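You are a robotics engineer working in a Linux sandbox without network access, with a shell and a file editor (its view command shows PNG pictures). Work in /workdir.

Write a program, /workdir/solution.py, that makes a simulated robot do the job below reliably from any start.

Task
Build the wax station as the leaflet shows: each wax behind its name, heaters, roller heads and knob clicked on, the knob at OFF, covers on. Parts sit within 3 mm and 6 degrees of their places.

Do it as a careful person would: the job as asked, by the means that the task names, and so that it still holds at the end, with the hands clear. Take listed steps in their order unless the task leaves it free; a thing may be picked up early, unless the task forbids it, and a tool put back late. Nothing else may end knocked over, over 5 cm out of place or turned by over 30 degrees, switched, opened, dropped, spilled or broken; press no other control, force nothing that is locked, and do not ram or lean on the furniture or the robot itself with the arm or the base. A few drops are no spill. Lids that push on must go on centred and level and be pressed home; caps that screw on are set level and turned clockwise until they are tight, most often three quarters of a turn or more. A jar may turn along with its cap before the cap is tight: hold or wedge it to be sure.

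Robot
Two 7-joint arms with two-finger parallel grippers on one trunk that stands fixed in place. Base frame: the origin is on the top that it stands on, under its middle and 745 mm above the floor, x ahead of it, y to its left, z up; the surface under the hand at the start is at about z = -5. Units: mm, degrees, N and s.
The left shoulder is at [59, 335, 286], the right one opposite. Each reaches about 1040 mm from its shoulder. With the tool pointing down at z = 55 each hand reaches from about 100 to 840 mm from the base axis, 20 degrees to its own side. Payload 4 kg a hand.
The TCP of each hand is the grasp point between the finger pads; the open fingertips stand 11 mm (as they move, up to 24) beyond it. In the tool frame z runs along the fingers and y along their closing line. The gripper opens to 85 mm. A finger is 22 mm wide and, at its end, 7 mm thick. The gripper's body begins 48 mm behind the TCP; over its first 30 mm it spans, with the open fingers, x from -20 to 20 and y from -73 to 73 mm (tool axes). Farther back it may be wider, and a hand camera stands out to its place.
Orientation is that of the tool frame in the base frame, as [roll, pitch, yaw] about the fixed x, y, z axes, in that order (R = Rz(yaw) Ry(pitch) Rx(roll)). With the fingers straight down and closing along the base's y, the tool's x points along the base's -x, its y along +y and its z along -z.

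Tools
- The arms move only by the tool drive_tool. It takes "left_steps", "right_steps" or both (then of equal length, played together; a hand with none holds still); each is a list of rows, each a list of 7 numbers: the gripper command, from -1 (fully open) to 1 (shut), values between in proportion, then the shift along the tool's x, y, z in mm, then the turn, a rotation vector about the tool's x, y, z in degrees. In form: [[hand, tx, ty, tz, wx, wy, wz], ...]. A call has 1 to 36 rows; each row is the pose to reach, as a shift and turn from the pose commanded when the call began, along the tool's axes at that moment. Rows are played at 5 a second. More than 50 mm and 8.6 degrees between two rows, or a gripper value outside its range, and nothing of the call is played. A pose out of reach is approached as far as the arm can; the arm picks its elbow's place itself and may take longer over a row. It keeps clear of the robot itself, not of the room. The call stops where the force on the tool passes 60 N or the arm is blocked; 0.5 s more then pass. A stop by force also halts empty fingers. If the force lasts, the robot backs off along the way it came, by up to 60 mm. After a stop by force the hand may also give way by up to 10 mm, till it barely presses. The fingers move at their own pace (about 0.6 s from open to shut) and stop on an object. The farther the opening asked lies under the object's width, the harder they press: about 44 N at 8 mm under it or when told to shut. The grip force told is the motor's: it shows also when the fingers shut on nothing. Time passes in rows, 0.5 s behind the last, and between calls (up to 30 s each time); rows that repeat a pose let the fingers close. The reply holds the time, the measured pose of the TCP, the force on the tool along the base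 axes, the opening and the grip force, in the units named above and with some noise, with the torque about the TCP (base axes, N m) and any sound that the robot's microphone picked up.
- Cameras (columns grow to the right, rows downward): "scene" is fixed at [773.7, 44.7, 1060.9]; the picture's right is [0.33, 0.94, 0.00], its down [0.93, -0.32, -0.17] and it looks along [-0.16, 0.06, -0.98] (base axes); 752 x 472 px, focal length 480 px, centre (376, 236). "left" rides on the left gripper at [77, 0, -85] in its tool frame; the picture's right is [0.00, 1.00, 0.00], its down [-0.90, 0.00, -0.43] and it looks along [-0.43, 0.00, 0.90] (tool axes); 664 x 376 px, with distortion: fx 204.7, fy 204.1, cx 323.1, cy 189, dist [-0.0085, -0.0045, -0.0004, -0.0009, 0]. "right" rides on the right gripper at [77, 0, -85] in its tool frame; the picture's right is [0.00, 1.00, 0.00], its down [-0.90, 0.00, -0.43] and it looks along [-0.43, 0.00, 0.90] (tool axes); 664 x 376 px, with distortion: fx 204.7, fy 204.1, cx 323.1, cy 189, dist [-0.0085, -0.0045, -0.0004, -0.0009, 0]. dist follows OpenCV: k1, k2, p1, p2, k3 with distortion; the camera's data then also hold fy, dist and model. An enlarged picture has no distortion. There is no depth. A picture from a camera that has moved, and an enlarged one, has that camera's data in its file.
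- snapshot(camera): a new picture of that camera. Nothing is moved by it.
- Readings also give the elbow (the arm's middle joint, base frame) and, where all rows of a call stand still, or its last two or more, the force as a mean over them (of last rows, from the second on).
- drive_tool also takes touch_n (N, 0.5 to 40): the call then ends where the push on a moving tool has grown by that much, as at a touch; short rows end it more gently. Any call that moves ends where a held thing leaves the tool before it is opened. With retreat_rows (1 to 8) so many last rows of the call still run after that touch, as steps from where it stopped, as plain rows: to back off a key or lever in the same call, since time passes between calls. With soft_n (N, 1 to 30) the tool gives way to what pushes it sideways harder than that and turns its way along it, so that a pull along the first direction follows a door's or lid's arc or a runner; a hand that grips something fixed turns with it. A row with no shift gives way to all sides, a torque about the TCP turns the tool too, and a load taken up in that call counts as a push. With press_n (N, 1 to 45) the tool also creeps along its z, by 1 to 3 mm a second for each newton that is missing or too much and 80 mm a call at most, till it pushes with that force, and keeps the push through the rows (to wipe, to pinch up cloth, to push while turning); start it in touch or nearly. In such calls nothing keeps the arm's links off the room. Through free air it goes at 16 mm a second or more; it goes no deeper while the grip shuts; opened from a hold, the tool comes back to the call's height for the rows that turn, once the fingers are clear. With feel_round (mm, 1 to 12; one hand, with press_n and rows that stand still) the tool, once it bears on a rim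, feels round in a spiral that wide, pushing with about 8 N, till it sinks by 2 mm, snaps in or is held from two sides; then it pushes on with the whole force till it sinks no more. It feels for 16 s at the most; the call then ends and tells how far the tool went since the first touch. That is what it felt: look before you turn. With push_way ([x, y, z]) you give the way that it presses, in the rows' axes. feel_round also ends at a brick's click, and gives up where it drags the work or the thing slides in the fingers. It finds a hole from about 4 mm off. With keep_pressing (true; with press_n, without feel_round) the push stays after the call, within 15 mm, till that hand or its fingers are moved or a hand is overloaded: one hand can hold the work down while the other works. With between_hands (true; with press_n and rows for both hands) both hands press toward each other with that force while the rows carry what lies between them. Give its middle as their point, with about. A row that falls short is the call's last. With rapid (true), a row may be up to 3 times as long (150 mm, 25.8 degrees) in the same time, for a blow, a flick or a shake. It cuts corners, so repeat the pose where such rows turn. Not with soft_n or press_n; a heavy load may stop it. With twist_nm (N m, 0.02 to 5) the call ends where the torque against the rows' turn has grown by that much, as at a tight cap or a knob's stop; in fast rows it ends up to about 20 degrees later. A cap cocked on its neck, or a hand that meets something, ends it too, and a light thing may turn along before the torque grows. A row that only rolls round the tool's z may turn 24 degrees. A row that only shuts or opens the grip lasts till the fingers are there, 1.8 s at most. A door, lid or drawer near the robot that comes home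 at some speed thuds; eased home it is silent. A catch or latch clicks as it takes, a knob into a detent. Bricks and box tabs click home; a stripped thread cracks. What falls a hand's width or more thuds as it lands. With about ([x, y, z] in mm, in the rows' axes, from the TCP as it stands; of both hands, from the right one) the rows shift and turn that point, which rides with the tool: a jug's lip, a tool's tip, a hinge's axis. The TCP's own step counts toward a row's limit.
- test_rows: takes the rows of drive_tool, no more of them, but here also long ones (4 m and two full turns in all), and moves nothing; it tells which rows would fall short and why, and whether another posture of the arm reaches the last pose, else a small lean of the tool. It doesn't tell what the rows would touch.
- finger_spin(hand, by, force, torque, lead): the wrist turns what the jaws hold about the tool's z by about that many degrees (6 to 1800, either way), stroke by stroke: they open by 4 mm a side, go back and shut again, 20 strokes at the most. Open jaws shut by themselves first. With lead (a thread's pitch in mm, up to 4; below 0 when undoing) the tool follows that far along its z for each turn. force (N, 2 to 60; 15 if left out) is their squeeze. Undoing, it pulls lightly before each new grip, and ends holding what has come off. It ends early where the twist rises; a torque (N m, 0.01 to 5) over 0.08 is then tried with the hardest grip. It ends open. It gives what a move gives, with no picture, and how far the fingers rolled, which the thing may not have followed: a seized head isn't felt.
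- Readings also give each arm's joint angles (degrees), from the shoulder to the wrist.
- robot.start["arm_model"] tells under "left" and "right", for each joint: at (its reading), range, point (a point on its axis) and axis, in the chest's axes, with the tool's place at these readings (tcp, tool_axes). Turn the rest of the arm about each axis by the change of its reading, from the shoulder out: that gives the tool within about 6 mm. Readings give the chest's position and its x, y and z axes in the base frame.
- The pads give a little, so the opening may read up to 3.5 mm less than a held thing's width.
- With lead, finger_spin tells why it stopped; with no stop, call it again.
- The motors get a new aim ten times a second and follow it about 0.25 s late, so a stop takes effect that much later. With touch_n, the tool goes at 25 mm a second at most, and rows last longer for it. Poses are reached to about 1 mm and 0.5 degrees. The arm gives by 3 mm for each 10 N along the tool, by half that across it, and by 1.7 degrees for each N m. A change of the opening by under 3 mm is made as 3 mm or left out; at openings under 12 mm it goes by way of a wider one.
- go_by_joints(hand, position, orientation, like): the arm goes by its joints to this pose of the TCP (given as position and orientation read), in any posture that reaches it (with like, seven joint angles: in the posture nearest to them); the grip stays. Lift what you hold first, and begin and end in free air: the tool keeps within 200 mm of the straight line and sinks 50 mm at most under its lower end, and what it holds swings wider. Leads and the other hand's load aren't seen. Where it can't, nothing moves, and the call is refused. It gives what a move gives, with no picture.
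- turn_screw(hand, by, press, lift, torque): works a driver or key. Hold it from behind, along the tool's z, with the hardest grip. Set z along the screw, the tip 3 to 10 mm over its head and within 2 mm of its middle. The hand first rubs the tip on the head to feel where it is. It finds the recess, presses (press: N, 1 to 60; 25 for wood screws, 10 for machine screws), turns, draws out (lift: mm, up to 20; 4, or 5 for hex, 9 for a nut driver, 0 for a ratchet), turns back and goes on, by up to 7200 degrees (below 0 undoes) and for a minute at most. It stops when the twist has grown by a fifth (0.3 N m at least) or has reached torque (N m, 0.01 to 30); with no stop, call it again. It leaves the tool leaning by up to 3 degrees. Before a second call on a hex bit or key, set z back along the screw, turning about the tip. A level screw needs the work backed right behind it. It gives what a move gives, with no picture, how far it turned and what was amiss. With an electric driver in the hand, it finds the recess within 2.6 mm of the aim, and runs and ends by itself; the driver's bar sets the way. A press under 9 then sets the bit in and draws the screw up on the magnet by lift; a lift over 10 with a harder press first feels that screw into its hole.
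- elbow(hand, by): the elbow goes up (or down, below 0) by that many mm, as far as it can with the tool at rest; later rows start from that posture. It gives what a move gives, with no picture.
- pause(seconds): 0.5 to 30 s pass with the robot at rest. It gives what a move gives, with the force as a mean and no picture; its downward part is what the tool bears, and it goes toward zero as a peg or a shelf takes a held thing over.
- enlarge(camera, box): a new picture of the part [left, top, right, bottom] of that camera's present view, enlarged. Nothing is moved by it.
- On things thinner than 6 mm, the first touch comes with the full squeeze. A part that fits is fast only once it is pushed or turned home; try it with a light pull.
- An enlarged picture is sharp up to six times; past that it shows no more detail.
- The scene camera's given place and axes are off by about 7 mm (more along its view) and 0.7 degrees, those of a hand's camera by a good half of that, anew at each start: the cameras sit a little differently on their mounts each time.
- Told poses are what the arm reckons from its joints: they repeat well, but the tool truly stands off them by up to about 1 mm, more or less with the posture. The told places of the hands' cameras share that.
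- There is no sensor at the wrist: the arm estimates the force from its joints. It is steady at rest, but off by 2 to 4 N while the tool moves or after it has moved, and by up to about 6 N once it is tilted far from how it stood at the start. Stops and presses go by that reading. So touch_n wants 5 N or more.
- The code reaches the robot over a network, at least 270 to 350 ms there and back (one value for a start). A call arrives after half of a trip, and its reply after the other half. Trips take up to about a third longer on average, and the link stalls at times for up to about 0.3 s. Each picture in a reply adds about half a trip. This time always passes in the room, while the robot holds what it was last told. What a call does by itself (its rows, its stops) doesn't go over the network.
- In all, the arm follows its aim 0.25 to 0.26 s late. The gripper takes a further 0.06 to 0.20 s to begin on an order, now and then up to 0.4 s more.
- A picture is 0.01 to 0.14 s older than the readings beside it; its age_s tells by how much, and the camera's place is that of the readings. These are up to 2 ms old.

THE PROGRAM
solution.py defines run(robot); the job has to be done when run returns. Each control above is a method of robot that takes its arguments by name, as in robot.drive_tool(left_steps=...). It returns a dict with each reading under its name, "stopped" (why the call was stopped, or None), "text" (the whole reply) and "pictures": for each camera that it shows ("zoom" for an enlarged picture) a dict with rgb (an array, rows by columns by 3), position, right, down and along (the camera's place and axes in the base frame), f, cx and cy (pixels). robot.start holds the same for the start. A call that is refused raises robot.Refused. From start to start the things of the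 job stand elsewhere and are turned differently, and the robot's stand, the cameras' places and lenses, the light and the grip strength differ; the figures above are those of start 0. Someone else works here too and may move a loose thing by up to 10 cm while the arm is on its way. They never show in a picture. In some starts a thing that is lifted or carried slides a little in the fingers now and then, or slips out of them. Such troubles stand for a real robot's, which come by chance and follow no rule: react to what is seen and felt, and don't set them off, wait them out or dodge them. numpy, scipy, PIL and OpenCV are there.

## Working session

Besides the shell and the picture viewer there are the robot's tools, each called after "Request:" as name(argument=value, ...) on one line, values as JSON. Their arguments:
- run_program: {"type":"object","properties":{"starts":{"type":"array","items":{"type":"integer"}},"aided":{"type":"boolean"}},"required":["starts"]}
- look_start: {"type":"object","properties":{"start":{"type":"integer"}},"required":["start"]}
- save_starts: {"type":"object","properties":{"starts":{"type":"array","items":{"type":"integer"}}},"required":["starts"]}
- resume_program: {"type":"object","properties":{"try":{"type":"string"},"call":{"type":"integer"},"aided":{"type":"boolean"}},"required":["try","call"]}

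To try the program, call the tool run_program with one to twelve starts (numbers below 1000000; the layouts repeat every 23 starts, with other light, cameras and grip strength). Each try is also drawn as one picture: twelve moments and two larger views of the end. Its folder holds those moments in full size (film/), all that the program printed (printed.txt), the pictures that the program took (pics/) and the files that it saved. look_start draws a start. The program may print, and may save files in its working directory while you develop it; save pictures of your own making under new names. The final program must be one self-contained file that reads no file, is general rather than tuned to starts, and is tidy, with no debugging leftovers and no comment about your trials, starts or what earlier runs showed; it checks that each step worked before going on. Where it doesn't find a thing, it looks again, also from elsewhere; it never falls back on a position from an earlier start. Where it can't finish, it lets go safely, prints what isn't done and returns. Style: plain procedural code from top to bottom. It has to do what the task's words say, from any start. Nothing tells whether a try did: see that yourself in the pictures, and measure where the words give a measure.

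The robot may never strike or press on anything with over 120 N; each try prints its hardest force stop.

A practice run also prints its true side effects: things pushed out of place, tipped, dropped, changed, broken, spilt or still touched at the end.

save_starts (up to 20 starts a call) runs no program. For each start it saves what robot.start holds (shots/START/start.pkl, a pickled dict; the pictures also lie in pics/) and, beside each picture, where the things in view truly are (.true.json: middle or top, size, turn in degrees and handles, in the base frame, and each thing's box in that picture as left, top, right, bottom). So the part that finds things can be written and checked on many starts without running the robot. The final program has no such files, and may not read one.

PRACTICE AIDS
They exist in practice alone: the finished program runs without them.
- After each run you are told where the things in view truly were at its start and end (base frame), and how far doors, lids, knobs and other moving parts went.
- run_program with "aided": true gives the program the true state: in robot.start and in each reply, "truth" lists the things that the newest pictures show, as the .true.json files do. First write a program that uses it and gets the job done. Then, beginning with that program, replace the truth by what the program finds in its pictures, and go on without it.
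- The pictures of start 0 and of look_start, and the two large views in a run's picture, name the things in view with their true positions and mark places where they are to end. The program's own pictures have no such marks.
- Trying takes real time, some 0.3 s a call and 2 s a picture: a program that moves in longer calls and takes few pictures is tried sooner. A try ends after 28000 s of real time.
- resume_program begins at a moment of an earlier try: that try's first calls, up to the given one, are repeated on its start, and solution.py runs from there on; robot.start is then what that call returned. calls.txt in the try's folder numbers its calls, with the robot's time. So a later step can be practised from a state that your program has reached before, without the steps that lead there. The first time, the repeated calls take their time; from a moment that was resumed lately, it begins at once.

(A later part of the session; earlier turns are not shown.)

```bash
cd /workdir && cat src/75_parts.py src/80_grasps.py
```

```text
# ----------------------------------------------------------------------------------------------
# Finding the parts, however they stand or lie. A way of lying is given by what is up in the
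# part's own frame.
# ----------------------------------------------------------------------------------------------

PAINT = dict(knob="white", heater="white", head="white", cover="purple")
PAINTED_POINTS = dict(knob=ring(10, 10, 0, 10), heater=ring(56, 30, 0, 42.5), wax=ring(44, 16, 0, 66),
                      head=ring(30, 10, 0, 11), cover=ring(30, 8, 0, 61))
TOP_POINTS = dict(knob=ring(10, 10, 0, 18), heater=ring(57, 31, 0, 84), wax=ring(24, 6, 0, 111),
                  head=ring(30, 8, 0, 16), cover=ring(40, 18, 0, 61))
PAINT_WITHIN = dict(knob=1, heater=12, wax=6, head=1, cover=16)
SIDE_ANGLES = dict(knob=(90, 105), heater=(90,), wax=(90, 76, 104), head=(130, 90), cover=(90,))  # likeliest first
SURE_SHARE, FAIR_SHARE = 0.8, 0.56


def unit(polar, azimuth):
    return carry(turn([0, 0, azimuth]) @ turn([0, polar, 0]), Z)


def ways_to_lie(kind):
    """Standing, then lying on a side or on its head, then leaning in any way."""
    resting = [unit(polar, 90) for polar in SIDE_ANGLES[kind]]
    resting += [X] * (kind != "knob") + [-Z] * (kind in ("knob", "heater", "cover"))
    leaning = []
    for polar in np.arange(0, 181, 22.5):
        count = 1 if kind == "knob" else 1 + int(7.5 * np.sin(np.radians(polar)))
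        leaning += [unit(polar, azimuth) for azimuth in np.linspace(0, 180, count, endpoint=False)]
    return [Z], resting, leaning


def sides_of(kind):
    """What may be up when the part rests on a side."""
    if kind == "knob":
        return [unit(90, azimuth) for azimuth in range(0, 360, 30)]
    return [unit(SIDE_ANGLES[kind][0], azimuth) for azimuth in (90, -90)] + [X, -X]


def paint_of(part):
    return PAINT.get(part["kind"]) or part["name"].split()[0]


def middle_of(part, pose=None):
    return carry(part["pose"] if pose is None else pose, SIZES[part["kind"]][2] / 2 * Z)


def tilt_of(pose):
    return angle_between(pose[:3, 2], Z)


def ground_level(job, points):
    return level_under(points, joined([job["room"]["table"], job["room"]["mat"]]))


def screens(job, *left_out):
    """What may hide a part."""
    return joined([things(job, *left_out), job["room"]["leaflet"][:1], job["room"]["tray"], TRUNK])


def proposals(views, part, up, spots, blockers, thorough):
    """Scored poses of the part, lying that way on those of the spots over which its colour shows."""
    kind, shape = part["kind"], SHAPES[part["kind"]]
    tipped = turn(swing_onto(up, Z)) @ shift(-PAINTED_POINTS[kind].mean(0))
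    seeds = spots - carry(tipped, shape["edges"][0])[:, 2].min() * Z
    seeds = seeds[colour_votes(views, paint_of(part), seeds, PAINT_WITHIN[kind])[0] >= 2]
    votes, voters = colour_votes(views, paint_of(part), seeds, PAINT_WITHIN[kind],
                                 *((blockers, 1) if thorough else (placed(np.eye(4), blockers, PAINT_WITHIN[kind]), 2)))
    seeds = seeds[(votes >= 2) & (votes >= 0.6 * voters)]
    on_end = abs(up[2]) > 0.999
    yaws = [0] if on_end and kind == "knob" else range(0, 180 if on_end else 360, 8 if max(SIZES[kind]) > 80 else 12)
    tiles = (seeds // (70, 70, 100)) @ (1, 100, 10000)
    for tile in np.unique(tiles):
        members = seeds[tiles == tile]
        middle = members.mean(0)
        near = best_views(views, middle, 3, NO_BOXES) if len(members) > 3 else []
        for yaw in yaws if near else []:
            pose = turn([0, 0, yaw]) @ tipped
            scores = []
            for view in near:
                scores.append(edge_scores([view], shape, shift(middle) @ pose, members - middle, 2.5))
                if np.mean(scores, 0).max() < 0.45:
                    break
            else:
                yield np.mean(scores, 0).max(), shift(members[np.mean(scores, 0).argmax()]) @ pose


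def upright(job, views, part, pose, blockers):
    """A pose that is nearly upright, made exactly so; a knob is also turned as its pointer shows."""
    shape, pose = SHAPES[part["kind"]], levelled(pose, job["table"])
    if part["kind"] == "knob":
        yaws = np.arange(0, 360, 3)
        points = carry(pose, [[unit(90, yaw + 90) * radius + 20.3 * Z for radius in range(3, 11)] for yaw in yaws])
        colours = [sampled(view["rgb"], project(view, points)[0]).astype(float) for view in views]
        pose = pose @ turn([0, 0, yaws[sum((c[..., 0] - c[..., 1]).sum(1) for c in colours).argmax()]])
    return fit(views, shape, pose, (3, 3, 0.7, 0.01, 0.01, 4), 1.5, blockers)


def is_supported(job, part, pose):
    """Whether the part could stay so: it cuts into nothing, and rests on one thing or leans on two."""
    clearances = gaps(part_boxes(part, pose), joined([things(job, part), *job["room"].values()]))
    up = pose[2, :3]
    up = unit(tilt_of(pose), 90) if part["kind"] == "knob" else np.r_[np.abs(up[:2]), up[2]]
    resting = any(angle_between(up, one) < 10 for way in ways_to_lie(part["kind"])[:2] for one in way)
    return clearances.min() > -4.5 and (clearances < 5).sum() >= (1 if resting else 2)


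def painted_share(views, part, pose, blockers):
    """How well the views bear out the part's colour. A cover is purple on top but not at its open foot."""
    points, right, total = PAINTED_POINTS[part["kind"]], 0.5, 1.0
    for view in views:
        end = 1
        if part["kind"] == "cover":
            eye = carry(inv(pose), view["pose"][:3, 3])
            end = int(eye[2] - points[0, 2] > 0.3 * norm(eye)) - int(eye[2] < -0.3 * norm(eye))
        votes, voters = colour_votes([view], paint_of(part), carry(pose, points * (1, 1, end > 0)), 1, blockers)
        right += (votes if end > 0 else voters - votes).sum() * abs(end)
        total += voters.sum() * abs(end)
    return right / total


def examined(job, views, part, guess):
    """The merit, the share of edges found and the pose of the part near a rough guess."""
    shape, blockers = SHAPES[part["kind"]], screens(job, part)
    near = best_views(views, middle_of(part, guess), 5, blockers)
    if len(near) < 2:
        return 0.0, 0.0, guess
    guess = search(near, shape, guess, (6, 6, 0), 7, 1.5, blockers, shift(middle_of(part, guess)))[0]
    readings = [fit(near, shape, guess, reach * np.repeat((2, 1.6), 3), reach, blockers) for reach in (2, 5)]
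    pose, share = max(readings, key=lambda reading: reading[1])
    if tilt_of(pose) < 6 or tilt_of(guess) < 1:
        level_pose, level_share = upright(job, near, part, pose, blockers)
        if level_share > share - 0.12:
            pose, share = level_pose, level_share
    if not is_supported(job, part, pose):
        return 0.0, 0.0, pose
    painted = painted_share(near, part, pose, blockers)
    return share + 0.2 * painted + 0.04 * (tilt_of(pose) < 1), share * min(1, 0.5 + painted), pose


def best_reading(job, views, part, guesses):
    """The best of the guesses and of their look-alikes: upside down or, for the squarish cover, on any side."""
    middle = shift(0, 0, (SIZES[part["kind"]][2] - 8 * (part["kind"] == "wax")) / 2)
    results = []
    for guess in guesses:
        results.append(examined(job, views, part, guess))
        pose = results[-1][2] if results[-1][1] > 0.3 else guess
        for angle in (90, 180, 270) if part["kind"] == "cover" else (180,):
            results.append(examined(job, views, part, pose @ middle @ turn(angle * Y) @ inv(middle)))
    return max(results, key=lambda result: result[0], default=(0.0, 0.0, None))


def ranked(scored_poses):
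    return [pose for _, pose in sorted(scored_poses, key=lambda one: -one[0])]


def recognise(job, views, wanted, way, spots, thorough):
    """Places as many of the wanted, alike parts as the views show lying in that way."""
    model, blockers = wanted[0], screens(job)
    ways = ways_to_lie(model["kind"])
    poses = ranked(one for up in ways[way] for one in proposals(views, model, up, spots, blockers, thorough))
    failures = 0
    while wanted and poses and failures < 2 + 3 * way + len(wanted):
        guess = poses[0]
        merit, share, pose = best_reading(job, views, model, [guess])
        if 0.45 < share < SURE_SHARE:
            close = spots[norm((spots - middle_of(model, pose))[:, :2], axis=1) < 40]
            rivals = [ranked(proposals(views, model, up, close, blockers, True))[:1] for up in ways[0] + ways[1]]
            merit, share, pose = max((merit, share, pose), best_reading(job, views, model, sum(rivals, [])),
                                     key=lambda result: result[0])
        DEBUG(model["name"], way, middle_of(model, pose), tilt_of(pose), merit, share)
        if share > FAIR_SHARE:
            part = min(wanted, key=lambda one: norm(one["pose"][:3, 3] - pose[:3, 3]))
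            part.update(state="loose", pose=pose, missed=0)
            wanted = [one for one in wanted if one is not part]
            poses = [one for one in poses if least_gap(part_boxes(part), part_boxes(part, one)) > -6]
        else:
            failures += 1
            poses = [one for one in poses if norm(middle_of(model, one) - middle_of(model, guess)) > 12
                     or np.abs(np.diag(one[:3, :3].T @ guess[:3, :3])).min() < 0.9]


def lost_parts(job):
    return [part for part in job["parts"] if part["state"] == "lost"]


def loose_parts(job):
    return [part for part in job["parts"] if part["state"] == "loose"]


def find_parts(job, views, area, thorough):
    """Places the lost parts that the views show over the area's points: large ones first, plain cases first."""
    floor = np.c_[area[:, :2], ground_level(job, area)]
    tops = np.c_[area[:, :2], level_under(area, placed(np.eye(4), things(job), (8, 8, 0)))]
    tops = tops[np.isfinite(tops[:, 2])]
    for kinds, way in itertools.product((("wax", "heater", "cover"), ("head", "knob")), range(3 if thorough else 2)):
        for name in dict.fromkeys(part["name"] for part in lost_parts(job) if part["kind"] in kinds):
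            wanted = [part for part in lost_parts(job) if part["name"] == name]
            recognise(job, views, wanted, way, np.r_[floor, tops] if thorough else floor, thorough)


# ----------------------------------------------------------------------------------------------
# Choosing a hand and a grasp, and a spot to stand a part on when it cannot be fitted as it lies.
# ----------------------------------------------------------------------------------------------

GRIP_HEIGHTS = dict(knob=(10, 6), heater=(64, 46), wax=(94, 74, 55), head=(9, 7), cover=(44, 31))
BITES = dict(knob=(14, 18, 12, 6), heater=(30, 24, 18), wax=(28, 23, 19, 15), head=(20, 18, 16, 14, 11),
             cover=(28, 22, 17))
RELEASE_TILTS = dict(knob=(0, 18, 26), heater=(0,), wax=(0,), head=(0, 18, 26, 32), cover=(0,))
HOVER, PUSH_LENGTH, FIRM_BITE = 70.0, 45.0, 10.0
MOST_LEAN, MOST_FITTING_LEAN = 62.0, 32.0


@functools.lru_cache(None)
def grasps(kind):
    """Tool poses in the part's frame. The bite is how far the fingers reach over the part."""
    length, width, height = SIZES[kind]
    result = []
    for yaw, pitch, level, (rank, bite) in itertools.product(
            range(0, 360, 30 if kind == "knob" else 90), sorted({*range(-180, 180, 15), -68, 68, -22, 22, -8, 8}),
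            GRIP_HEIGHTS[kind], enumerate(BITES[kind])):
        span, beside = (length, width) if yaw % 180 else (width, length)
        if kind == "knob":  # The pads have to reach past the axis of a round part.
            beside = 16
        back = unit(pitch, 0)
        to_end = height - level if back[2] > 0 else level
        surface = min(beside / 2 / (abs(back[0]) + 1e-9), to_end / (abs(back[2]) + 1e-9))
        pose = (shift(0, 0, level) @ turn([0, 0, yaw]) @ turn([0, pitch, 0]) @ FINGERS_DOWN
                @ shift(0, 0, bite - surface - fingertip(span)))
        useful = bite > FIRM_BITE if pitch % 180 else level == GRIP_HEIGHTS[kind][0]
        if useful and least_gap(placed(pose, hand_boxes(span)[2:]), BOXES[kind]) > 1:
            cost = 7 * rank + 25 * (span > width) + 80 * (bite < FIRM_BITE)
            result.append(dict(pose=pose, span=span, bite=bite, cost=cost))
    return result


def reach_cost(hand, tool, rise, most_lean):
    """The cost of coming to this tool pose along the fingers and of rising from it."""
    lean = angle_between(tool[:3, 2], -Z)
    if lean > most_lean:
        return np.inf
    spare = min(posture(hand, pose)[0] for pose in (tool, tool @ shift(0, 0, -HOVER), shift(0, 0, rise) @ tool))
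    return 0.3 * lean + 0.01 * lean ** 2 + 1.5 * max(0, 22 - spare) if spare > 5 else np.inf


def finger_room(tool, span, fixed, ground):
    """The cost of crowding round this tool pose, and the widest handy opening that fits there."""
    gripping = placed(tool, hand_boxes(span))
    if least_gap(gripping, ground) > 1.4 and least_gap(gripping[4:], ground) > 6:
        for play in (10, 7, 4.5, 3):
            opening = min(span + 2 * play, FULL_OPENING)
            swept = joined([placed(tool @ shift(0, 0, -back), hand_boxes(opening)) for back in (0, 20, 45, HOVER)]
                           + [gripping, placed(shift(0, 0, 25), gripping)])
            gap = least_gap(swept, fixed)
            if gap > play / 3 + 0.5:
                return 3 * (10 - play) + 2 * max(0, 8 - gap), opening
            if gap < -play:
                break
    return np.inf, None


def surroundings(job, hand, part):
    """The boxes that the hand keeps well off, and those of the ground, which it may come close to."""
    ground = joined([job["room"]["table"], job["room"]["mat"]])
    fixed = obstacles(job, hand, part)
    return fixed[fixed[:, 3, 0] < 300], ground


def is_pinned(job, part):
    """Whether something lies over the part. What it is fitted on does not count."""
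    others = things(job, part)
    others = others[gaps(part_boxes(part), others) > -5]
    return any(least_gap(part_boxes(part, shift(0, 0, up) @ part["pose"]), others) < -4 for up in (12, 30, 60))


def mishap_cost(part, tool):
    """A grasp that is much like one that went wrong costs more."""
    return 60 * sum(norm((tool - tried)[:3, 3]) < 20 and norm((tool - tried)[:3, :3]) < 0.6 for tried in part["tried"])


def pick_options(part, pose):
    """Hands and grasps that reach the part at this pose, with their costs."""
    options = []
    for hand in HANDS:
        stretch = 0.03 * norm((pose[:3, 3] - SHOULDERS[hand])[:2])
        for grasp in grasps(part["kind"]) if stretch < 30 else []:
            cost = grasp["cost"] + stretch + reach_cost(hand, pose @ grasp["pose"], 50, MOST_LEAN)
            if cost < np.inf:
                cost += mishap_cost(part, pose @ grasp["pose"])
                options.append(dict(cost=cost, hand=hand, grasp=grasp, start=pose))
    return options


def cheapest(job, part, plans, further_cost=lambda plan: 0):
    """The cheapest of the plans that leaves the fingers room at both of its ends."""
    around = {hand: surroundings(job, hand, part) for hand in HANDS}
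    best, known = dict(cost=np.inf), {}
    for plan in sorted(plans, key=lambda one: one["cost"]):
        if plan["cost"] + 6 >= best["cost"]:
            break
        cost, openings = plan["cost"], []
        for pose in (plan["start"], plan["goal"]):
            key = plan["hand"], id(plan["grasp"]), id(pose)
            if key not in known and cost < best["cost"] and pose is not None:
                known[key] = finger_room(pose @ plan["grasp"]["pose"], plan["grasp"]["span"], *around[plan["hand"]])
            crowding, opening = known.get(key, (0, None))
            cost += crowding
            openings.append(opening)
        if cost < best["cost"] and (cost := cost + further_cost(plan)) < best["cost"]:
            best = dict(plan, cost=cost, part=part, openings=openings)
    return best if best["cost"] < np.inf else None


def plan_fitting(job, part, pose, seat):
    """The best way to take the part from this pose straight to its seat, if there is one."""
    goals = [seat_pose(seat) @ turn([0, 0, yaw]) for yaw in ((0,) if part["kind"] == "knob" else (0, 180))]
    rise, plans = ENTRIES[part["kind"]] + 35, []
    for option, goal in itertools.product(pick_options(part, pose), goals):
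        if option["grasp"]["bite"] > FIRM_BITE:
            at_seat = reach_cost(option["hand"], goal @ option["grasp"]["pose"], rise, MOST_FITTING_LEAN)
            plans.append(dict(option, goal=goal, cost=option["cost"] + 1.5 * at_seat))
    return cheapest(job, part, plans)


def free_places(job, part, up):
    """Poses in which the part would rest on the mat that way up, with room round it, and their costs."""
    spots = carry(job["table"], grid((350, 100, 0), (25, 25, 1)) + MAT_HEIGHT * Z)
    others = screens(job, part)
    room = gaps(others, joined([box(spot - (30, 30, 0), spot + (30, 30, 100)) for spot in spots]))
    costs = 0.05 * norm(spots - part["pose"][:3, 3], axis=1) + np.maximum(0, 30 - room)
    places = []
    for _ in range(9):
        spot, cost = spots[costs.argmin()], costs.min()
        costs[norm(spots - spot, axis=1) < 70] = np.inf
        for yaw in range(0, 360, 30):
            lying = turn([0, 0, yaw]) @ turn(swing_onto(up, Z)) @ shift(0, 0, -SIZES[part["kind"]][2] / 2)
            lift = -carry(lying, SHAPES[part["kind"]]["edges"][0])[:, 2].min()
            pose = job["table"] @ shift(carry(inv(job["table"]), spot) + lift * Z) @ lying
            overhang = np.abs(carry(inv(job["table"]), corners(part_boxes(part, pose))))[:, :2] - (388, 138)
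            if overhang.max() < 0 and least_gap(part_boxes(part, pose), others) > 12:
                places.append((cost, pose))
    return places


def plan_standing(job, part, options, ups, further_cost):
    """The best way to set the part down on the mat with one of these sides up."""
    around = {hand: surroundings(job, hand, part) for hand in HANDS}
    plans, verdicts = [], {}

    def has_room(option):
        grasp, start = option["grasp"], option["start"]
        return start is None or finger_room(start @ grasp["pose"], grasp["span"], *around[option["hand"]])[0] < np.inf

    def verdict(plan):
        if id(plan["goal"]) not in verdicts:
            verdicts[id(plan["goal"])] = further_cost(plan["goal"])
        return verdicts[id(plan["goal"])]

    for up in ups:
        suited = [one for one in options if angle_between(one["grasp"]["pose"][:3, 2], -up) < MOST_LEAN]
        roomy = itertools.islice(filter(has_room, sorted(suited, key=lambda one: one["cost"])), 40)
        for option, (cost, goal) in itertools.product(roomy, free_places(job, part, up)):
            cost += option["cost"] + reach_cost(option["hand"], goal @ option["grasp"]["pose"], 60, MOST_LEAN)
            plans.append(dict(option, goal=goal, cost=cost))
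    return cheapest(job, part, plans, verdict)


def settled(job, part, pose):
    """A part that is let go a little tilted rocks onto its foot."""
    points = SHAPES[part["kind"]]["edges"][0]
    pivot = points[carry(pose, points)[:, 2].argmin()]
    return levelled(pose @ shift(pivot), job["table"]) @ shift(-pivot) if tilt_of(pose) < 40 else pose


def plan_upright(job, part, seat):
    """Standing the part up where it can then be fitted from. A squat part need not be turned all the way."""
    def further_cost(pose):
        return 0 if plan_fitting(job, part, settled(job, part, pose), seat) else np.inf

    options, azimuth = pick_options(part, part["pose"]), heading(part["pose"][2, :3])
    if part["kind"] != "knob":
        azimuth = np.copysign(90, azimuth)
    plans = (plan_standing(job, part, options, [unit(tilt, azimuth)], further_cost)
             for tilt in RELEASE_TILTS[part["kind"]])
    return next(filter(None, plans), None)


def plan_lying(job, part):
    """Laying the part down where it can then be stood up from."""
    tilt = max(RELEASE_TILTS[part["kind"]])

    def further_cost(pose):
        for option in pick_options(part, pose):
            grasp = option["grasp"]
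            if option["cost"] < 105 + tilt and angle_between(grasp["pose"][:3, 2], -Z) < 46 + tilt:
                if finger_room(pose @ grasp["pose"], grasp["span"], *surroundings(job, option["hand"], part))[0] < 8:
                    return 0
        return np.inf

    return plan_standing(job, part, pick_options(part, part["pose"]), sides_of(part["kind"]), further_cost)


def plan_shifting(job, part):
    """Lifting the part out of a tight spot as it lies."""
    if least_gap(part_boxes(part), screens(job, part)) > 10:
        return None
    up = max([Z, -Z, *sides_of(part["kind"])], key=lambda one: one @ part["pose"][2, :3])
    return plan_standing(job, part, pick_options(part, part["pose"]), [up], lambda pose: 0)


def pushing_tools(part, way):
    """Tool poses with the shut fingertips just behind the part, with their costs."""
    own = part_boxes(part)
    foot = shift(*middle_of(part)[:2], corners(own)[:, 2].min()) @ turn(heading(way) * Z)
    for spin, lean, aside, height in itertools.product(
            (0, 90, 180, 270), (0 * Y, 15 * Y, 30 * Y, 20 * X, -20 * X), (0, -12, 12, -24, 24), (9, 16)):
        tool = foot @ tool_at((0, aside, height), spin, lean) @ shift(-fingertip(0) * Z)
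        if least_gap(placed(tool, hand_boxes(0)[:2]), own) < -6:
            while (gap := least_gap(placed(tool, hand_boxes(0)), own)) < 2.5:
                tool = shift(-way * (3 - gap)) @ tool
            yield abs(aside) + height + 5 * (spin % 180 > 0) + mishap_cost(part, tool), tool


def plan_pushing(job, part):
    """Pushing a low part out of a tight corner."""
    walls, others = screens(job, part), joined([things(job, part), *job["room"].values(), TRUNK])

    def gap(move, boxes):
        return least_gap(part_boxes(part, shift(move + 3 * Z) @ part["pose"]), boxes)

    moves = [unit(90, way) * PUSH_LENGTH for way in range(0, 360, 15)]
    moves = [move for move in moves if gap(move, walls) > gap(0 * Z, walls) + 8
             and min(gap(move * share, others) for share in (0.25, 0.5, 0.75, 1)) > min(gap(0 * Z, others), 2) - 1
             and carry(inv(job["table"]), middle_of(part) + move)[1] > -130]
    if np.ptp(corners(part_boxes(part))[:, 2]) > 55:
        return None
    for move in sorted(moves, key=lambda one: -gap(one, walls)):
        goal = shift(move) @ part["pose"]
        plan = cheapest(job, part, [
            dict(cost=cost + sum(reach_cost(hand, pose, 40, MOST_LEAN) for pose in (tool, shift(move) @ tool)),
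                 hand=hand, grasp=dict(pose=inv(part["pose"]) @ tool, span=0), start=part["pose"], goal=goal)
            for cost, tool in pushing_tools(part, move / PUSH_LENGTH) for hand in HANDS])
        if plan:
            return plan
    return None


def plan_clearing(job, part):
    """Moving the nearest loose thing out of the part's way."""
    def distance(other, pose=None):
        return least_gap(part_boxes(part), part_boxes(other, pose))

    others = [other for other in loose_parts(job) if other is not part]
    for other, stands in itertools.product(sorted(others, key=distance), (True, False)):
        if distance(other) < 60 and not is_pinned(job, other):
            ups = [Z] if stands else sides_of(other["kind"])
            plan = plan_standing(job, other, pick_options(other, other["pose"]), ups,
                                 lambda pose: 0 if distance(other, pose) > 70 else np.inf)
            if plan:
                return plan
    return None
```

```bash
cd /workdir && cat src/85_steps.py
```

```text
# ----------------------------------------------------------------------------------------------
# Picking up, setting down and fitting.
# ----------------------------------------------------------------------------------------------

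ENTRIES = dict(knob=10, heater=12, wax=73, head=8, cover=55)  # how far over its seat a part begins to engage
FIRST_STOPS = dict(knob=6, heater=7, wax=6, head=9.5, cover=5)  # a part that stops higher than this has caught on a rim
PUSHES = dict(knob=(22,), heater=(24, 36), wax=(10,), head=(18, 27, 35), cover=(8,))
CLICKING = ("knob", "heater", "head")
PRESS_OPENINGS = dict(knob=0, heater=24, head=0)
MOST_OFFSET, MOST_SKEW = 2.2, 4.5


def seat_pose(seat):
    return seat["on"]["part"]["pose"] @ seat["offset"]


def held_pose(job, hand):
    return tool_of(job, hand) @ job["held"][hand]["in_tool"]


def held_boxes(job):
    return joined([part_boxes(held["part"], held_pose(job, hand)) for hand, held in job["held"].items() if held])


def glance(job, hand, point, field=0.5):
    return look(job, hand, point, field * norm(point - carry(tool_of(job, hand), CAMERA_MOUNT[:3, 3])))


def view_from_above(job, point):
    """A view from the hand that is over the point, or from one that is sent there."""
    hand = min(HANDS, key=lambda one: norm(tool_of(job, one)[:3, 3] - point))
    if norm(carry(inv(tool_of(job, hand)), point) - 70 * Z) < 45:
        return glance(job, hand, point)
    for stance in CLOSE_STANCES:
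        for view in look_round(job, nearer_hand(point), point, 90, [stance]):
            return view
    raise RuntimeError("no hand gets a view of the seat")


def check_neighbours(job, view):
    """Marks as lost the loose parts that the view should show but does not."""
    for part in loose_parts(job):
        if part["doubted"] < 2:
            shape, blockers = SHAPES[part["kind"]], screens(job, part)
            _, _, _, scale, length = outline_in(view, shape, part["pose"], blockers)
            if length.sum() > 1.5 * sum(SIZES[part["kind"]]) and scale.min() > 0.7:
                pose, share = fit([view], shape, part["pose"], (2, 2, 0.3, 0.3, 0.3, 1), 3, blockers, axes=job["table"])
                if share < 0.32 or norm(middle_of(part, pose) - middle_of(part)) > 6:
                    DEBUG("neighbour", part["name"], share, middle_of(part, pose) - middle_of(part))
                    part.update(state="lost", doubted=part["doubted"] + 1)


def check_part(job, views, part):
    """Measures a loose part from close by; it is lost if it is no longer about there."""
    blockers, shape = screens(job, part), SHAPES[part["kind"]]
    standing = tilt_of(part["pose"]) < 1.5
    spread = (4, 4, 0.7, 0.01, 0.01, 4) if standing else (4, 4, 1, 1.5, 1.5, 3)
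    pose, share = fit(views, shape, part["pose"], spread, 3, blockers, axes=job["table"])
    if standing and part["kind"] == "knob":
        pose, share = upright(job, views, part, pose, blockers)
    share = min(share, fit(views[-1:], shape, pose, (0.3,) * 6, 0.7, blockers)[1])
    DEBUG("check", part["name"], step_between(part["pose"], pose), share)
    upturned = part["kind"] == "cover" and painted_share(views, part, pose, blockers) < 0.3
    if upturned or share < (0.62 if part["kind"] == "heater" else 0.5) - 0.08 * min(part["doubted"], 2):
        part.update(state="lost", doubted=part["doubted"] + 1)
        raise RuntimeError(f"the {part['name']} is not where it was")
    part["pose"] = pose


def check_hold(job, hand, view):
    """Measures how the part sits in the fingers. Tells whether it was seen.

    It may sit as gripped, slid a little, slid far or askew; the less likely a case, the better it has to fit.
    """
    held, tool = job["held"][hand], tool_of(job, hand)
    shape, spin = SHAPES[held["part"]["kind"]], 3 if held["part"]["kind"] == "knob" else 0.4
    first_view, first_pose = held["first_seen"]
    as_gripped = view["pose"] @ inv(first_view["pose"]) @ first_pose
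    if view is not first_view and looks_the_same(first_view, view, shape, first_pose):
        held["in_tool"] = inv(tool) @ as_gripped
        return True
    pads = tool @ shift(8 * Z)
    near = (grid((6, 0, 4), (0.5, 1, 1)) + 2 * Z) @ tool[:3, :3].T
    far = (grid((21, 0, 22), (1.5, 1, 2)) + 2 * Z) @ tool[:3, :3].T
    readings = []
    for doubt, moves, pitches, (aside, along, tipped) in ((0.0, np.zeros((1, 3)), [0], (0.7, 0.5, 0.3)),
                                                          (0.08, near, [0], (1, 1, 0.3)),
                                                          (0.11, far, [0], (2, 2, 0.3)),
                                                          (0.24, far, range(-40, 41, 2), (4, 4, 4))):
        guesses = []
        for pitch in pitches:
            pivoted = pads @ turn(pitch * Y) @ inv(pads) @ as_gripped
            scores = edge_scores([view], shape, pivoted, moves, 1.0)
            guesses.append((scores.max(), shift(moves[scores.argmax()]) @ pivoted))
        for guess in ranked(guesses)[:3]:
            pose, share = fit([view], shape, guess, (aside, 0.6, along, 0.3, tipped, spin), 2, axes=tool, slack=0.05)
            readings.append((share - doubt, pose))
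    merit, pose = max(readings, key=lambda reading: reading[0])
    DEBUG("hold" if view is first_view else "slid", held["part"]["name"], step_between(as_gripped, pose), np.array([r[0] * 10 for r in readings]))
    if merit > 0.33:
        held["in_tool"] = inv(tool) @ pose
    return merit > 0.33


def move_dock(job, pose):
    change = pose @ inv(job["dock"]["pose"])
    for part in job["parts"]:
        if part["state"] == "set":
            part["pose"] = change @ part["pose"]


def check_dock(job, views):
    """Measures the dock again, and seeks it if it was moved."""
    dock, shape = job["dock"], SHAPES["dock"]
    blockers = joined([held_boxes(job), screens(job, dock)])
    pose, share = fit(views, shape, dock["pose"], (2, 2, 1, 0.02, 0.02, 0.5), 3, blockers, slack=0.05 * len(views))
    DEBUG("dock", step_between(dock["pose"], pose), share)
    if share < 0.6:
        views = [*views, look(job, "scene", dock["pose"][:3, 3], 260)]
        pose = search(views, shape, dock["pose"], (120, 120, 0), 40, 5, held_boxes(job))[0]
        pose, share = fit(views, shape, pose, (5, 5, 1, 0.02, 0.02, 2), 4, placed(pose @ inv(dock["pose"]), blockers))
        if share < 0.5:
            raise RuntimeError("the dock is not where it was")
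    move_dock(job, pose)


def check_seat(job, view, seat):
    """Measures the dock and the part that offers the seat."""
    check_dock(job, [view])
    under = seat["on"]["part"]
    if under is not job["dock"]:
        shape, blockers = SHAPES[under["kind"]], joined([held_boxes(job), screens(job, under)])
        pose, share = fit([view], shape, under["pose"], (0.7, 0.7, 0.3, 0.1, 0.1, 0.7), 1.5, blockers, slack=0.05)
        DEBUG("seat", under["name"], step_between(under["pose"], pose), share)
        if share > 0.6:
            under["pose"] = pose


def come_over(job, plan):
    """Takes the hand to where its approach begins, and checks there that all is as planned."""
    hand, part, tool = plan["hand"], plan["part"], plan["start"] @ plan["grasp"]["pose"]
    part["tried"].append(tool)
    travel(job, hand, tool @ shift(0, 0, -HOVER))
    already_lost = len(lost_parts(job))
    view = glance(job, hand, middle_of(part), 0.8)
    check_part(job, [view], part)
    check_neighbours(job, view)
    if len(lost_parts(job)) > already_lost or norm(middle_of(part) - middle_of(part, plan["start"])) > 5:
        part["tried"].pop()
        raise RuntimeError("something was moved")
    return view


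def first_lift(job, part):
    """Straight up, or slanted if the tray's wall overhangs the part."""
    def cost(lift):
        raised = part_boxes(part, shift(lift + 60 * Z) @ part["pose"])
        return norm(lift[:2]) - 3 * min(0, least_gap(raised, job["room"]["tray"]))

    return min(grid((16, 16, 0), (4, 4, 1)) + 12 * Z, key=cost)


def pick_up(job, plan):
    hand, part, grasp = plan["hand"], plan["part"], plan["grasp"]
    job["opening"][hand] = plan["openings"][0]
    views = [come_over(job, plan)]
    glide(job, hand, part["pose"] @ grasp["pose"] @ shift(0, 0, -grasp["bite"] - 12))
    views.append(glance(job, hand, middle_of(part)))
    check_part(job, views, part)
    tool = part["pose"] @ grasp["pose"]
    if feel_along(job, hand, [tool @ shift(0, 0, -grasp["bite"] - 6), tool]) and not is_at(job, hand, tool, 3.5):
        part["state"] = "lost"
        raise RuntimeError(f"the fingers met something at the {part['name']}")
    set_opening(job, hand, grasp["span"] - 18)
    if not -6 < opening_of(job, hand) - grasp["span"] < 3:
        set_opening(job, hand, plan["openings"][0])
        part["state"] = "lost"
        raise RuntimeError(f"the fingers missed the {part['name']}")
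    seen = inv(tool_of(job, hand)) @ part["pose"]
    centred = shift((seen @ grasp["pose"])[:3, 3] * (1, 0, 1)) @ inv(grasp["pose"])
    view = glance(job, hand, middle_of(part))
    held = dict(part=part, grasp=grasp, in_tool=centred, first_seen=(view, tool_of(job, hand) @ centred))
    job["held"][hand], part["state"] = held, "held"
    if not check_hold(job, hand, view):
        let_go(job, hand, plan["openings"][0], "lost")
        raise RuntimeError(f"the {part['name']} does not sit squarely in the fingers")
    held["first_seen"] = view, held_pose(job, hand)
    if feel_along(job, hand, [shift(first_lift(job, part)) @ job["aim"][hand]], 10):
        let_go(job, hand, plan["openings"][0], "lost")
        raise RuntimeError(f"the {part['name']} does not come up")
    part.update(tried=[], doubted=0)


def ease_off(job, hand):
    """Takes back the push that a press or a touch has left."""
    for _ in range(3):
        if norm(force_on(job, hand)) > 9:
            glide(job, hand, shift(force_on(job, hand) * GIVE_PER_NEWTON * 0.9) @ job["aim"][hand], 0.3)


def let_go(job, hand, opening, state):
    held = job["held"][hand]
    ease_off(job, hand)
    held["part"].update(state=state, pose=held_pose(job, hand))
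    job["held"][hand] = None
    set_opening(job, hand, opening)


def withdraw(job, hand, distance=HOVER):
    glide(job, hand, job["aim"][hand] @ shift(0, 0, -distance))


def tool_for(job, hand, pose, height):
    """The tool pose that holds the part so high over that pose."""
    return shift(job["table"][:3, 2] * height) @ pose @ inv(job["held"][hand]["in_tool"])


def set_down(job, plan):
    hand, part, goal = plan["hand"], plan["part"], plan["goal"]
    travel(job, hand, tool_for(job, hand, goal, 25))
    check_hold(job, hand, glance(job, hand, middle_of(part, goal) + 25 * Z))
    if not feel_along(job, hand, [tool_for(job, hand, goal, height) for height in (14, -9)], 6):
        raise RuntimeError(f"the {part['name']} met no ground")
    let_go(job, hand, plan["openings"][1], "loose")
    part["pose"] = settled(job, part, goal)
    withdraw(job, hand)
    check_part(job, [glance(job, hand, middle_of(part))], part)


def push(job, plan):
    hand, part = plan["hand"], plan["part"]
    job["opening"][hand] = 0
    come_over(job, plan)
    tool, move = part["pose"] @ plan["grasp"]["pose"], (plan["goal"] - plan["start"])[:3, 3]
    part["state"] = "lost"
    if feel_along(job, hand, [tool @ shift(0, 0, 10 - HOVER), tool]) and not is_at(job, hand, tool):
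        raise RuntimeError(f"the fingers met something behind the {part['name']}")
    feel_along(job, hand, [shift(move) @ tool], 9)
    glide(job, hand, shift(-0.15 * move) @ job["aim"][hand], 0.3)
    withdraw(job, hand)


def height_over(job, hand, goal):
    return (inv(goal) @ held_pose(job, hand))[2, 3]


def press(job, hand, force, **options):
    """Presses straight down."""
    down = (-job["table"][:3, 2] @ job["aim"][hand][:3, :3]).round(4).tolist()
    drive(job, hand, [job["aim"][hand]] * 4, press_n=force, push_way=down, **options)


def line_up(job, hand, seat, twist):
    """Brings the held part to just over its seat, measuring both in the same pictures."""
    part = job["held"][hand]["part"]
    entry = ENTRIES[part["kind"]]
    for attempt in range(4):
        mouth = carry(seat_pose(seat), entry * Z)
        view = glance(job, hand, (mouth + middle_of(part, held_pose(job, hand))) / 2, 0.6)
        if not check_hold(job, hand, view):
            raise RuntimeError(f"the {part['name']} has shifted in the fingers")
        check_seat(job, view, seat)
        if norm(carry(seat_pose(seat), entry * Z) - mouth) > 6:
            travel(job, hand, tool_for(job, hand, seat_pose(seat) @ twist, entry + 30))
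        tool = tool_for(job, hand, seat_pose(seat) @ twist, entry + 7)
        if attempt and is_at(job, hand, tool, 3):
            break
        glide(job, hand, tool, 0.3)


def lower_in(job, hand, seat, twist):
    """Lowers the held part onto its seat, feeling round if it catches. Tells whether it got there."""
    kind, goal = job["held"][hand]["part"]["kind"], seat_pose(seat) @ twist
    feel_along(job, hand, [tool_for(job, hand, goal, height) for height in (ENTRIES[kind] + 4, -8)])
    DEBUG("touch", step_between(goal, held_pose(job, hand)))
    if height_over(job, hand, goal) > FIRST_STOPS[kind]:
        press(job, hand, 12, feel_round=3)
        DEBUG("felt", step_between(goal, held_pose(job, hand)))
    return height_over(job, hand, goal) < FIRST_STOPS[kind]


def press_home(job, part):
    """Pushes on the part's top with the fingertips. Tells whether it clicked or is all the way down."""
    kind, clicks = part["kind"], job["clicks"]
    opening = PRESS_OPENINGS[kind]

    def cost(hand, tool):
        room = least_gap(placed(tool, hand_boxes(opening)[2:]), obstacles(job, hand, part))
        way = step_between(job["aim"][hand], tool)
        return reach_cost(hand, tool, 30, 5) + 20 * max(0, 6 - room) + 0.1 * norm(way)

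    stances = [(hand, part["pose"] @ tool_at((0, 0, SIZES[kind][2] + fingertip(opening)), yaw))
               for hand in HANDS for yaw in range(0, 360, 30 if kind == "knob" else 180)]
    hand, tool = min(stances, key=lambda stance: cost(*stance))
    job["opening"][hand] = opening
    travel(job, hand, tool @ shift(0, 0, -18))
    if not feel_along(job, hand, [tool @ shift(0, 0, 6)]):
        withdraw(job, hand, 45)
        return job["clicks"] > clicks
    DEBUG("top touch", step_between(tool, tool_of(job, hand)))
    for force in (30, 45):
        if job["clicks"] == clicks:
            press(job, hand, force)
            DEBUG("top press", force, step_between(tool, tool_of(job, hand)), job["clicks"] - clicks)
    if job["clicks"] == clicks:
        glide(job, hand, job["aim"][hand] @ shift(0, 0, 3.5), 0.05, touch_n=10)
    height = -step_between(tool, tool_of(job, hand))[2]
    ease_off(job, hand)
    withdraw(job, hand, 45)
    return job["clicks"] > clicks or abs(height) < FIRST_STOPS[kind] / 4


def seen_on(job, views, seat, part):
    """The part's pose on or just over the seat, if the views show it there."""
    shape, blockers = SHAPES[part["kind"]], screens(job, part)
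    rise = 4 if part["kind"] in CLICKING else 0
    guess = search(views, shape, seat_pose(seat) @ shift(rise * Z), (3, 3, rise), 4, 0.7, blockers)[0]
    pose, share = fit(views, shape, guess, (1, 1, 0.3 + rise, 0.2, 0.2, 2), 1, blockers, slack=0.05 * len(views))
    votes, voters = colour_votes(views, paint_of(part), carry(pose, TOP_POINTS[part["kind"]]), 1)
    DEBUG("sits", part["name"], step_between(seat_pose(seat), pose), share, votes.sum() / max(voters.sum(), 1))
    return pose if share > 0.48 and votes.sum() > 0.5 * voters.sum() else None


def is_square(seat, pose):
    if pose is None:
        return False
    miss = step_between(seat_pose(seat), pose)
    return norm(miss[:2]) < MOST_OFFSET and norm(miss[3:]) < MOST_SKEW


def fit_on(job, plan, seat):
    hand, part, kind = plan["hand"], plan["part"], plan["part"]["kind"]
    twist = turn([0, 0, 180 * (plan["goal"][:3, 0] @ seat_pose(seat)[:3, 0] < 0)])
    travel(job, hand, tool_for(job, hand, seat_pose(seat) @ twist, ENTRIES[kind] + 30))
    clicks = job["clicks"]
    for _ in range(3):
        line_up(job, hand, seat, twist)
        if lower_in(job, hand, seat, twist) or job["clicks"] > clicks:
            break
        glide(job, hand, tool_for(job, hand, seat_pose(seat) @ twist, ENTRIES[kind] + 20), 0.3)
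    else:
        raise RuntimeError(f"the {part['name']} does not go onto its seat")
    for force in PUSHES[kind]:
        if job["clicks"] == clicks:
            press(job, hand, force)
            DEBUG("pressed", force, height_over(job, hand, seat_pose(seat)), job["clicks"] - clicks)
    let_go(job, hand, plan["openings"][1], "set")
    part["pose"] = seat_pose(seat)
    seat.update(part=part, home=kind in CLICKING and job["clicks"] > clicks)
    withdraw(job, hand, plan["grasp"]["bite"] + 30)


def check_pointer(job, seat):
    """On its flat shaft the knob points either to OFF or the opposite way."""
    knob = seat["part"]
    pose = upright(job, [view_from_above(job, middle_of(knob))], knob, seat_pose(seat), NO_BOXES)[0]
    DEBUG("pointer", step_between(seat_pose(seat), pose))
    if pose[:3, 1] @ seat_pose(seat)[:3, 1] < 0:
        knob["state"], knob["pose"], seat["part"] = "loose", pose, None
        raise RuntimeError("the knob does not point to OFF")


def check_sitting(job, seat):
    """Checks that the part sits squarely on its seat. If not, it is left to be sought or fitted anew."""
    part = seat["part"]
    top = carry(part["pose"], SIZES[part["kind"]][2] * 0.8 * Z)
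    view = view_from_above(job, top)
    check_seat(job, view, seat)
    pose = seen_on(job, [view], seat, part)
    if not is_square(seat, pose):
        views = look_round(job, nearer_hand(top), top, 90, CLOSE_STANCES)
        check_dock(job, views)
        pose = seen_on(job, views, seat, part)
    if pose is None:
        part["state"], seat["part"] = "lost", None
        raise RuntimeError(f"the {part['name']} is not on its seat")
    if part["kind"] in ("knob", "heater") or not is_square(seat, pose):
        part["state"], part["pose"], seat["part"] = "loose", pose, None
    if part["kind"] in CLICKING or seat["part"] is None:
        raise RuntimeError(f"the {part['name']} is not home")


def secure(job, seat):
    """Makes sure of the part on this seat: by its click, pressing it home if need be, or else by sight."""
    kind = seat["part"]["kind"]
    if kind in CLICKING and not seat["home"]:
        seat["home"] = press_home(job, seat["part"])
    if not seat["home"]:
        check_sitting(job, seat)
    if kind == "knob":
        check_pointer(job, seat)
    seat["done"] = True
```

```bash
cd /workdir && cat src/90_run.py; cat dev/v.py; cat dev/m_knob.py
```

```text
# ----------------------------------------------------------------------------------------------
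# The job.
# ----------------------------------------------------------------------------------------------

ZONES = ((-295, 0), (0, 0), (350, -50), (320, 170))
SURVEY_STANCES = ((-25, 12, 24, 400), (0, 5, 0, 400), (25, 12, -24, 400))
MOST_MOVES, MOST_TROUBLES, MOST_SEARCHES = 50, 14, 3


def new_part(name):
    """A part is lost, loose, held or set. Its failed checks, searches and grasps are kept with it."""
    return dict(name=name, kind=name.split()[-1], state="lost", pose=np.eye(4), doubted=0, missed=0, tried=[])


def new_job(robot):
    """All that the program knows. Until it has been looked over, the room up to some height counts as filled."""
    names = [f"{wax} wax" for wax in WAXES] + ["heater"] * 4 + ["cover"] * 4 + ["roller head"] * 4 + ["knob"]
    return dict(robot=robot, reading=robot.start, cameras=robot.start["pictures"], clicks=0,
                aim={hand: tool_pose(robot.start, hand) for hand in HANDS},
                opening=dict.fromkeys(HANDS, FULL_OPENING), held=dict.fromkeys(HANDS),
                correction=dict.fromkeys(CAMERAS, np.eye(4)), tint=dict.fromkeys(CAMERAS, np.ones(3)),
                room={}, unseen=box((-500, -1500, -50), (1500, 1500, 260)), steps=new_seats(None, WAXES),
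                parts=[new_part(name) for name in names])


def new_seats(dock, labels):
    """The seats in the leaflet's order. Each lies at an offset from the part on an earlier one."""
    def seat(name, place, on, *offset):
        return dict(name=name, place=place, on=on, offset=shift(*offset), part=None, home=False, done=False)

    heaters = [seat("heater", wax, dict(part=dock), x, 0, 0.5) for wax, x in zip(labels, POCKETS)]
    waxes = [seat(f"{heater['place']} wax", heater["place"], heater, 0, 0, 11.5) for heater in heaters]
    heads = [seat("roller head", wax["place"], wax, 0, 0, 105) for wax in waxes]
    covers = [seat("cover", heater["place"], heater, 0, 0, 85) for heater in heaters]
    return [[seat("knob", "off", dict(part=dock), *SHAFT, 0.7)], heaters[::-1], waxes, heads[::-1], covers]


def overview(job):
    for hand in HANDS:
        rest(job, hand)
    body = joined([robot_boxes(job["reading"], hand) for hand in HANDS])
    picture = call(job, "snapshot", camera="scene")["pictures"]["scene"]
    return make_view(picture, job["correction"]["scene"], job["tint"]["scene"], body)


def wide_views(job):
    """An overview, then one view after another from the hands high over the top."""
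    yield overview(job)
    for point in np.array(list(itertools.product((550, 350), (0, 300, -300), [0]))):
        yield from look_round(job, nearer_hand(point), point, 400, [(0, 10, 0, 480)])


def get_bearings(job):
    """Finds the dock and the room, trues all three cameras and reads the labels."""
    clear_the_view(job)
    pose = next((pose for pose, score in map(find_dock, wide_views(job)) if score > 0.6), None)
    if pose is None:
        raise RuntimeError("the dock is not to be seen")
    dock = job["dock"] = dict(new_part("dock"), state="set", pose=pose)
    job["parts"].append(dock)
    map_room(job, [overview(job)])
    job["unseen"] = joined([box((-500, -1500, -50), (1500, 1500, 125)), placed(np.eye(4), job["room"]["leaflet"], 20)])
    for hand, doubt in zip(HANDS, (20, 0.7)):
        views = []
        for stances in (TRUING_STANCES, CLOSE_STANCES):
            views += look_round(job, hand, carry(dock["pose"], (18, -10, 0)), 150, stances)
            if true_camera(job, hand, views, doubt):
                break
        else:
            raise RuntimeError(f"the {hand} camera does not show the dock")
    job["steps"] = new_seats(dock, read_labels(dock, views))
    DEBUG([seat["place"] for seat in job["steps"][2]], dock["pose"][:3, 3], turn_of(dock["pose"]))
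    rest(job, HANDS[-1])
    true_camera(job, "scene", [look(job, "scene", dock["pose"][:3, 3], 170)], 0.01)
    map_room(job, [overview(job)])


def survey(job, thorough):
    """Looks over the whole top from several sides for the lost parts; if thorough, for the loose ones too."""
    zones = [carry(job["table"], (x, y, MAT_HEIGHT)) for x, y in ZONES]
    views = [overview(job)] + [look(job, "scene", zone, 200) for zone in zones]
    for zone in sorted(zones, key=nearer_hand, reverse=True):
        views += look_round(job, nearer_hand(zone), zone, 190, CLOSE_STANCES if thorough else SURVEY_STANCES)
    map_room(job, views)
    area = carry(job["table"], grid((520, 300, 0), (4, 4, 1)) + (100, 100, 0))
    for part in loose_parts(job) if thorough else []:
        part["state"] = "lost"
    find_parts(job, views[1:], area, False)
    if thorough:
        find_parts(job, views[1:], area, True)


def find_on_seats(job, views, part):
    """A part that slipped out over a seat may have dropped onto it."""
    for seat in itertools.chain(*job["steps"]):
        if seat["part"] is None and seat["on"]["part"] is not None and seat["name"].endswith(part["kind"]):
            if norm((seat_pose(seat) - part["pose"])[:2, 3]) < 30 and seen_on(job, views, seat, part) is not None:
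                part.update(state="loose", pose=seat_pose(seat))
                if seat["name"] == part["name"]:
                    part["state"] = "set"
                    seat["part"] = part
                return


def seek_nearby(job, part):
    last = np.clip(carry(inv(job["table"]), middle_of(part)), (-400, -150, 20), (520, 330, 60))
    last = carry(job["table"], last)
    views = look_round(job, nearer_hand(last), last, 150, CLOSE_STANCES) + [look(job, "scene", last, 200)]
    check_dock(job, views)
    for view in views:
        check_neighbours(job, view)
    find_on_seats(job, views[:-1], part)
    for thorough in (False, True):
        find_parts(job, views, last + grid((170, 170, 0), (4, 4, 1)), thorough)


def seek(job, seats):
    """Finds the lost parts again: round their last places, then everywhere, then along with all loose parts.

    A part that was sought in vain is left till one of these seats needs it.
    """
    lacking = {seat["name"] for seat in seats} - {part["name"] for part in loose_parts(job)}

    def wanted(part):
        return part["state"] == "lost" and part["missed"] < (MOST_SEARCHES if part["name"] in lacking else 1)

    for part in lost_parts(job):
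        if wanted(part) and part["pose"][:3, 3].any():
            seek_nearby(job, part)
    if any(map(wanted, job["parts"])):
        survey(job, False)
    if missed := list(filter(wanted, job["parts"])):
        survey(job, True)
        for part in missed:
            part["missed"] += part["state"] == "lost"


def work_on(job, seats):
    """Fits one part on one of these seats or, if none lies ready, moves one so that it does."""
    first_seats = {seat["name"]: seat for seat in reversed(seats)}
    wanted = [part for part in loose_parts(job) if part["name"] in first_seats]
    pairs = [(part, first_seats[part["name"]]) for part in wanted if not is_pinned(job, part)]
    direct = [(plan, seat) for part, seat in pairs if (plan := plan_fitting(job, part, part["pose"], seat))]
    if direct:
        plan, seat = min(direct, key=lambda one: one[0]["cost"])
        DEBUG("PLAN fit", plan["part"]["name"], seat["place"], plan["hand"], plan["cost"], plan["openings"], plan["grasp"]["bite"], turn_of(plan["grasp"]["pose"] @ FINGERS_DOWN))
        pick_up(job, plan)
        fit_on(job, plan, seat)
        return
    plans = itertools.chain((plan_upright(job, part, seat) for part, seat in pairs),
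                            (plan_lying(job, part) for part, _ in pairs),
                            (plan_shifting(job, part) for part, _ in pairs),
                            (plan_pushing(job, part) for part, _ in pairs),
                            (plan_clearing(job, part) for part in wanted))
    plan = next(filter(None, plans), None)
    if plan is None:
        for part in wanted:
            part["state"] = "lost"
        raise RuntimeError(f"no {seats[0]['name']} can be taken")
    DEBUG("PLAN move", plan["part"]["name"], plan["hand"], plan["cost"], plan["openings"], plan["grasp"].get("bite"), turn_of(plan["grasp"]["pose"] @ FINGERS_DOWN), step_between(job["dock"]["pose"], plan["goal"]))
    if plan["grasp"]["span"] == 0:
        push(job, plan)
    else:
        pick_up(job, plan)
        set_down(job, plan)


def recover(job):
    """Backs the hands off whatever they touch and sets down what they hold."""
    for hand in HANDS:
        ease_off(job, hand)
        held = job["held"][hand]
        if held:
            option = dict(cost=0, hand=hand, start=None, grasp=dict(held["grasp"], pose=inv(held["in_tool"])))
            plan = plan_standing(job, held["part"], [option], [Z, *sides_of(held["part"]["kind"])], lambda pose: 0)
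            if plan:
                set_down(job, plan)
            elif feel_along(job, hand, [shift(0, 0, -job["aim"][hand][2, 3]) @ job["aim"][hand]]):
                let_go(job, hand, held["grasp"]["span"] + 8, "lost")
                withdraw(job, hand)
        elif least_gap(placed(tool_of(job, hand), moving_boxes(job, hand)), obstacles(job, hand)) < TRAVEL_GAP:
            withdraw(job, hand, 45)


def is_open(job, seat):
    """Whether work on this seat is still needed and possible."""
    in_stock = any(part["name"] == seat["name"] and part["state"] != "set" and part["missed"] < MOST_SEARCHES
                   for part in job["parts"])
    return not seat["done"] and seat["on"]["part"] is not None and (in_stock or seat["part"] is not None)


def fill(job, seats):
    """Works till each of these seats has its part."""
    troubles = 0
    for _ in range(MOST_MOVES):
        undone = [seat for seat in seats if is_open(job, seat)]
        if not undone or troubles == MOST_TROUBLES:
            return
        try:
            recover(job)
            seek(job, undone)
            if begun := [seat for seat in undone if seat["part"] is not None]:
                secure(job, begun[0])
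            else:
                work_on(job, undone)
        except RuntimeError as trouble:
            print(f"Trying again, as {trouble}.")
            troubles += 1


def stand_clear(job):
    """Sets down what the hands still hold and takes them out of the way."""
    for _ in range(4):
        try:
            recover(job)
            for hand in HANDS:
                rest(job, hand)
            return
        except RuntimeError as trouble:
            print(f"Trying again, as {trouble}.")


def run(robot):
    job = new_job(robot)
    try:
        get_bearings(job)
        survey(job, False)
        job["unseen"] = NO_BOXES
        for seats in job["steps"]:
            fill(job, seats)
        covers = job["steps"][-1]
        for seat in covers:  # They only rest on the heaters, so each is checked once more at the end.
            seat["done"] = False
        fill(job, covers[::-1])
    except RuntimeError as trouble:
        print(f"Stopped, as {trouble}.")
    stand_clear(job)
    missing = [f"{seat['name']} at {seat['place'].upper()}"
               for seats in job["steps"] for seat in seats if not seat["done"]]
    print("Not done: " + ", ".join(missing) + "." if missing else "The wax station is built.")
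# usage: v.py run view...   draws the state's parts over the views (state of the next view = after the fit)
exec(open('/workdir/dev/util.py').read())
L=loadrun(sys.argv[1]+'*');ims=[]
for a in sys.argv[2:]:
    n=int(a.rstrip('r'));k=L['views'][n];v=mkview(k)
    J=pickle.loads(k['state'])
    items=[]
    if not a.endswith('r'):
        items=[(SHAPES[p['kind']],p['pose']) for p in J['parts'] if p['state'] in('loose','set')]
        h=k['camera']
        if h!='scene' and J['held'][h]: items.append((SHAPES[J['held'][h]['part']['kind']],k['tool']@J['held'][h]['in_tool']))
    im=draw(v,items);cv2.putText(im,str(n),(5,25),0,.8,(0,0,255),2);ims.append(im)
H=max(i.shape[0] for i in ims);W=max(i.shape[1] for i in ims);c=2 if len(ims)>1 else 1
out=np.zeros((H*((len(ims)+c-1)//c),W*c,3),np.uint8)
for i,im in enumerate(ims): out[i//c*H:i//c*H+im.shape[0],i%c*W:i%c*W+im.shape[1]]=im
if os.path.exists('pics/a.png'): os.remove('pics/a.png')
cv2.imwrite('pics/a.png',out);print(out.shape)
exec(open('/workdir/dev/util.py').read())
ims=[]
for d in sys.argv[1:]:
    L=pickle.load(open(d+'/log.pkl','rb'));job=L['job'];seat=job['steps'][0][0];knob=seat['part']
    if knob is None: continue
    K=[k for k in L['views'] if pickle.loads(k['state'])['steps'][0][0]['done']]
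    V=[]
    for k in K:
        J=pickle.loads(k['state']);kn=J['steps'][0][0]['part'];v=mkview(k)
        held=joined([part_boxes(H['part'],k['tool']@H['in_tool']) for h,H in J['held'].items() if H and h==k['camera']])
        v['blockers']=joined([v['blockers'],screens(J,kn),held]);v['dock']=J['dock']['pose'];V.append(v)
    near=best_views(V,middle_of(knob)+10*Z,3,NO_BOXES);out=[]
    for v in near:
        D,q=fit([v],SHAPES['dock'],v['dock'],(2,2,1,.02,.02,.5),3,part_boxes(knob),slack=.05);g=D@seat['offset']
        p,s=upright(job,[v],knob,g,NO_BOXES);out.append('v%d %s %.2f'%(v['n'],step_between(g,p)[[0,1,2,5]].round(1),s))
    if near: ims.append(drawmatch(near[0],SHAPES['knob'],near[0]['dock']@seat['offset'],NO_BOXES,220,45))
    txt=open(d+'/debug.txt').read().split('PLAN fit heater')[0]
    print(d[5:],*out,[l.split(' ',4)[4] for l in txt.splitlines() if 'press' in l][-1:])
ims+=[ims[0]*0]*(-len(ims)%6)
cv2.imwrite('pics/d.png',np.vstack([np.hstack(ims[i:i+6]) for i in range(0,len(ims),6)]))
```

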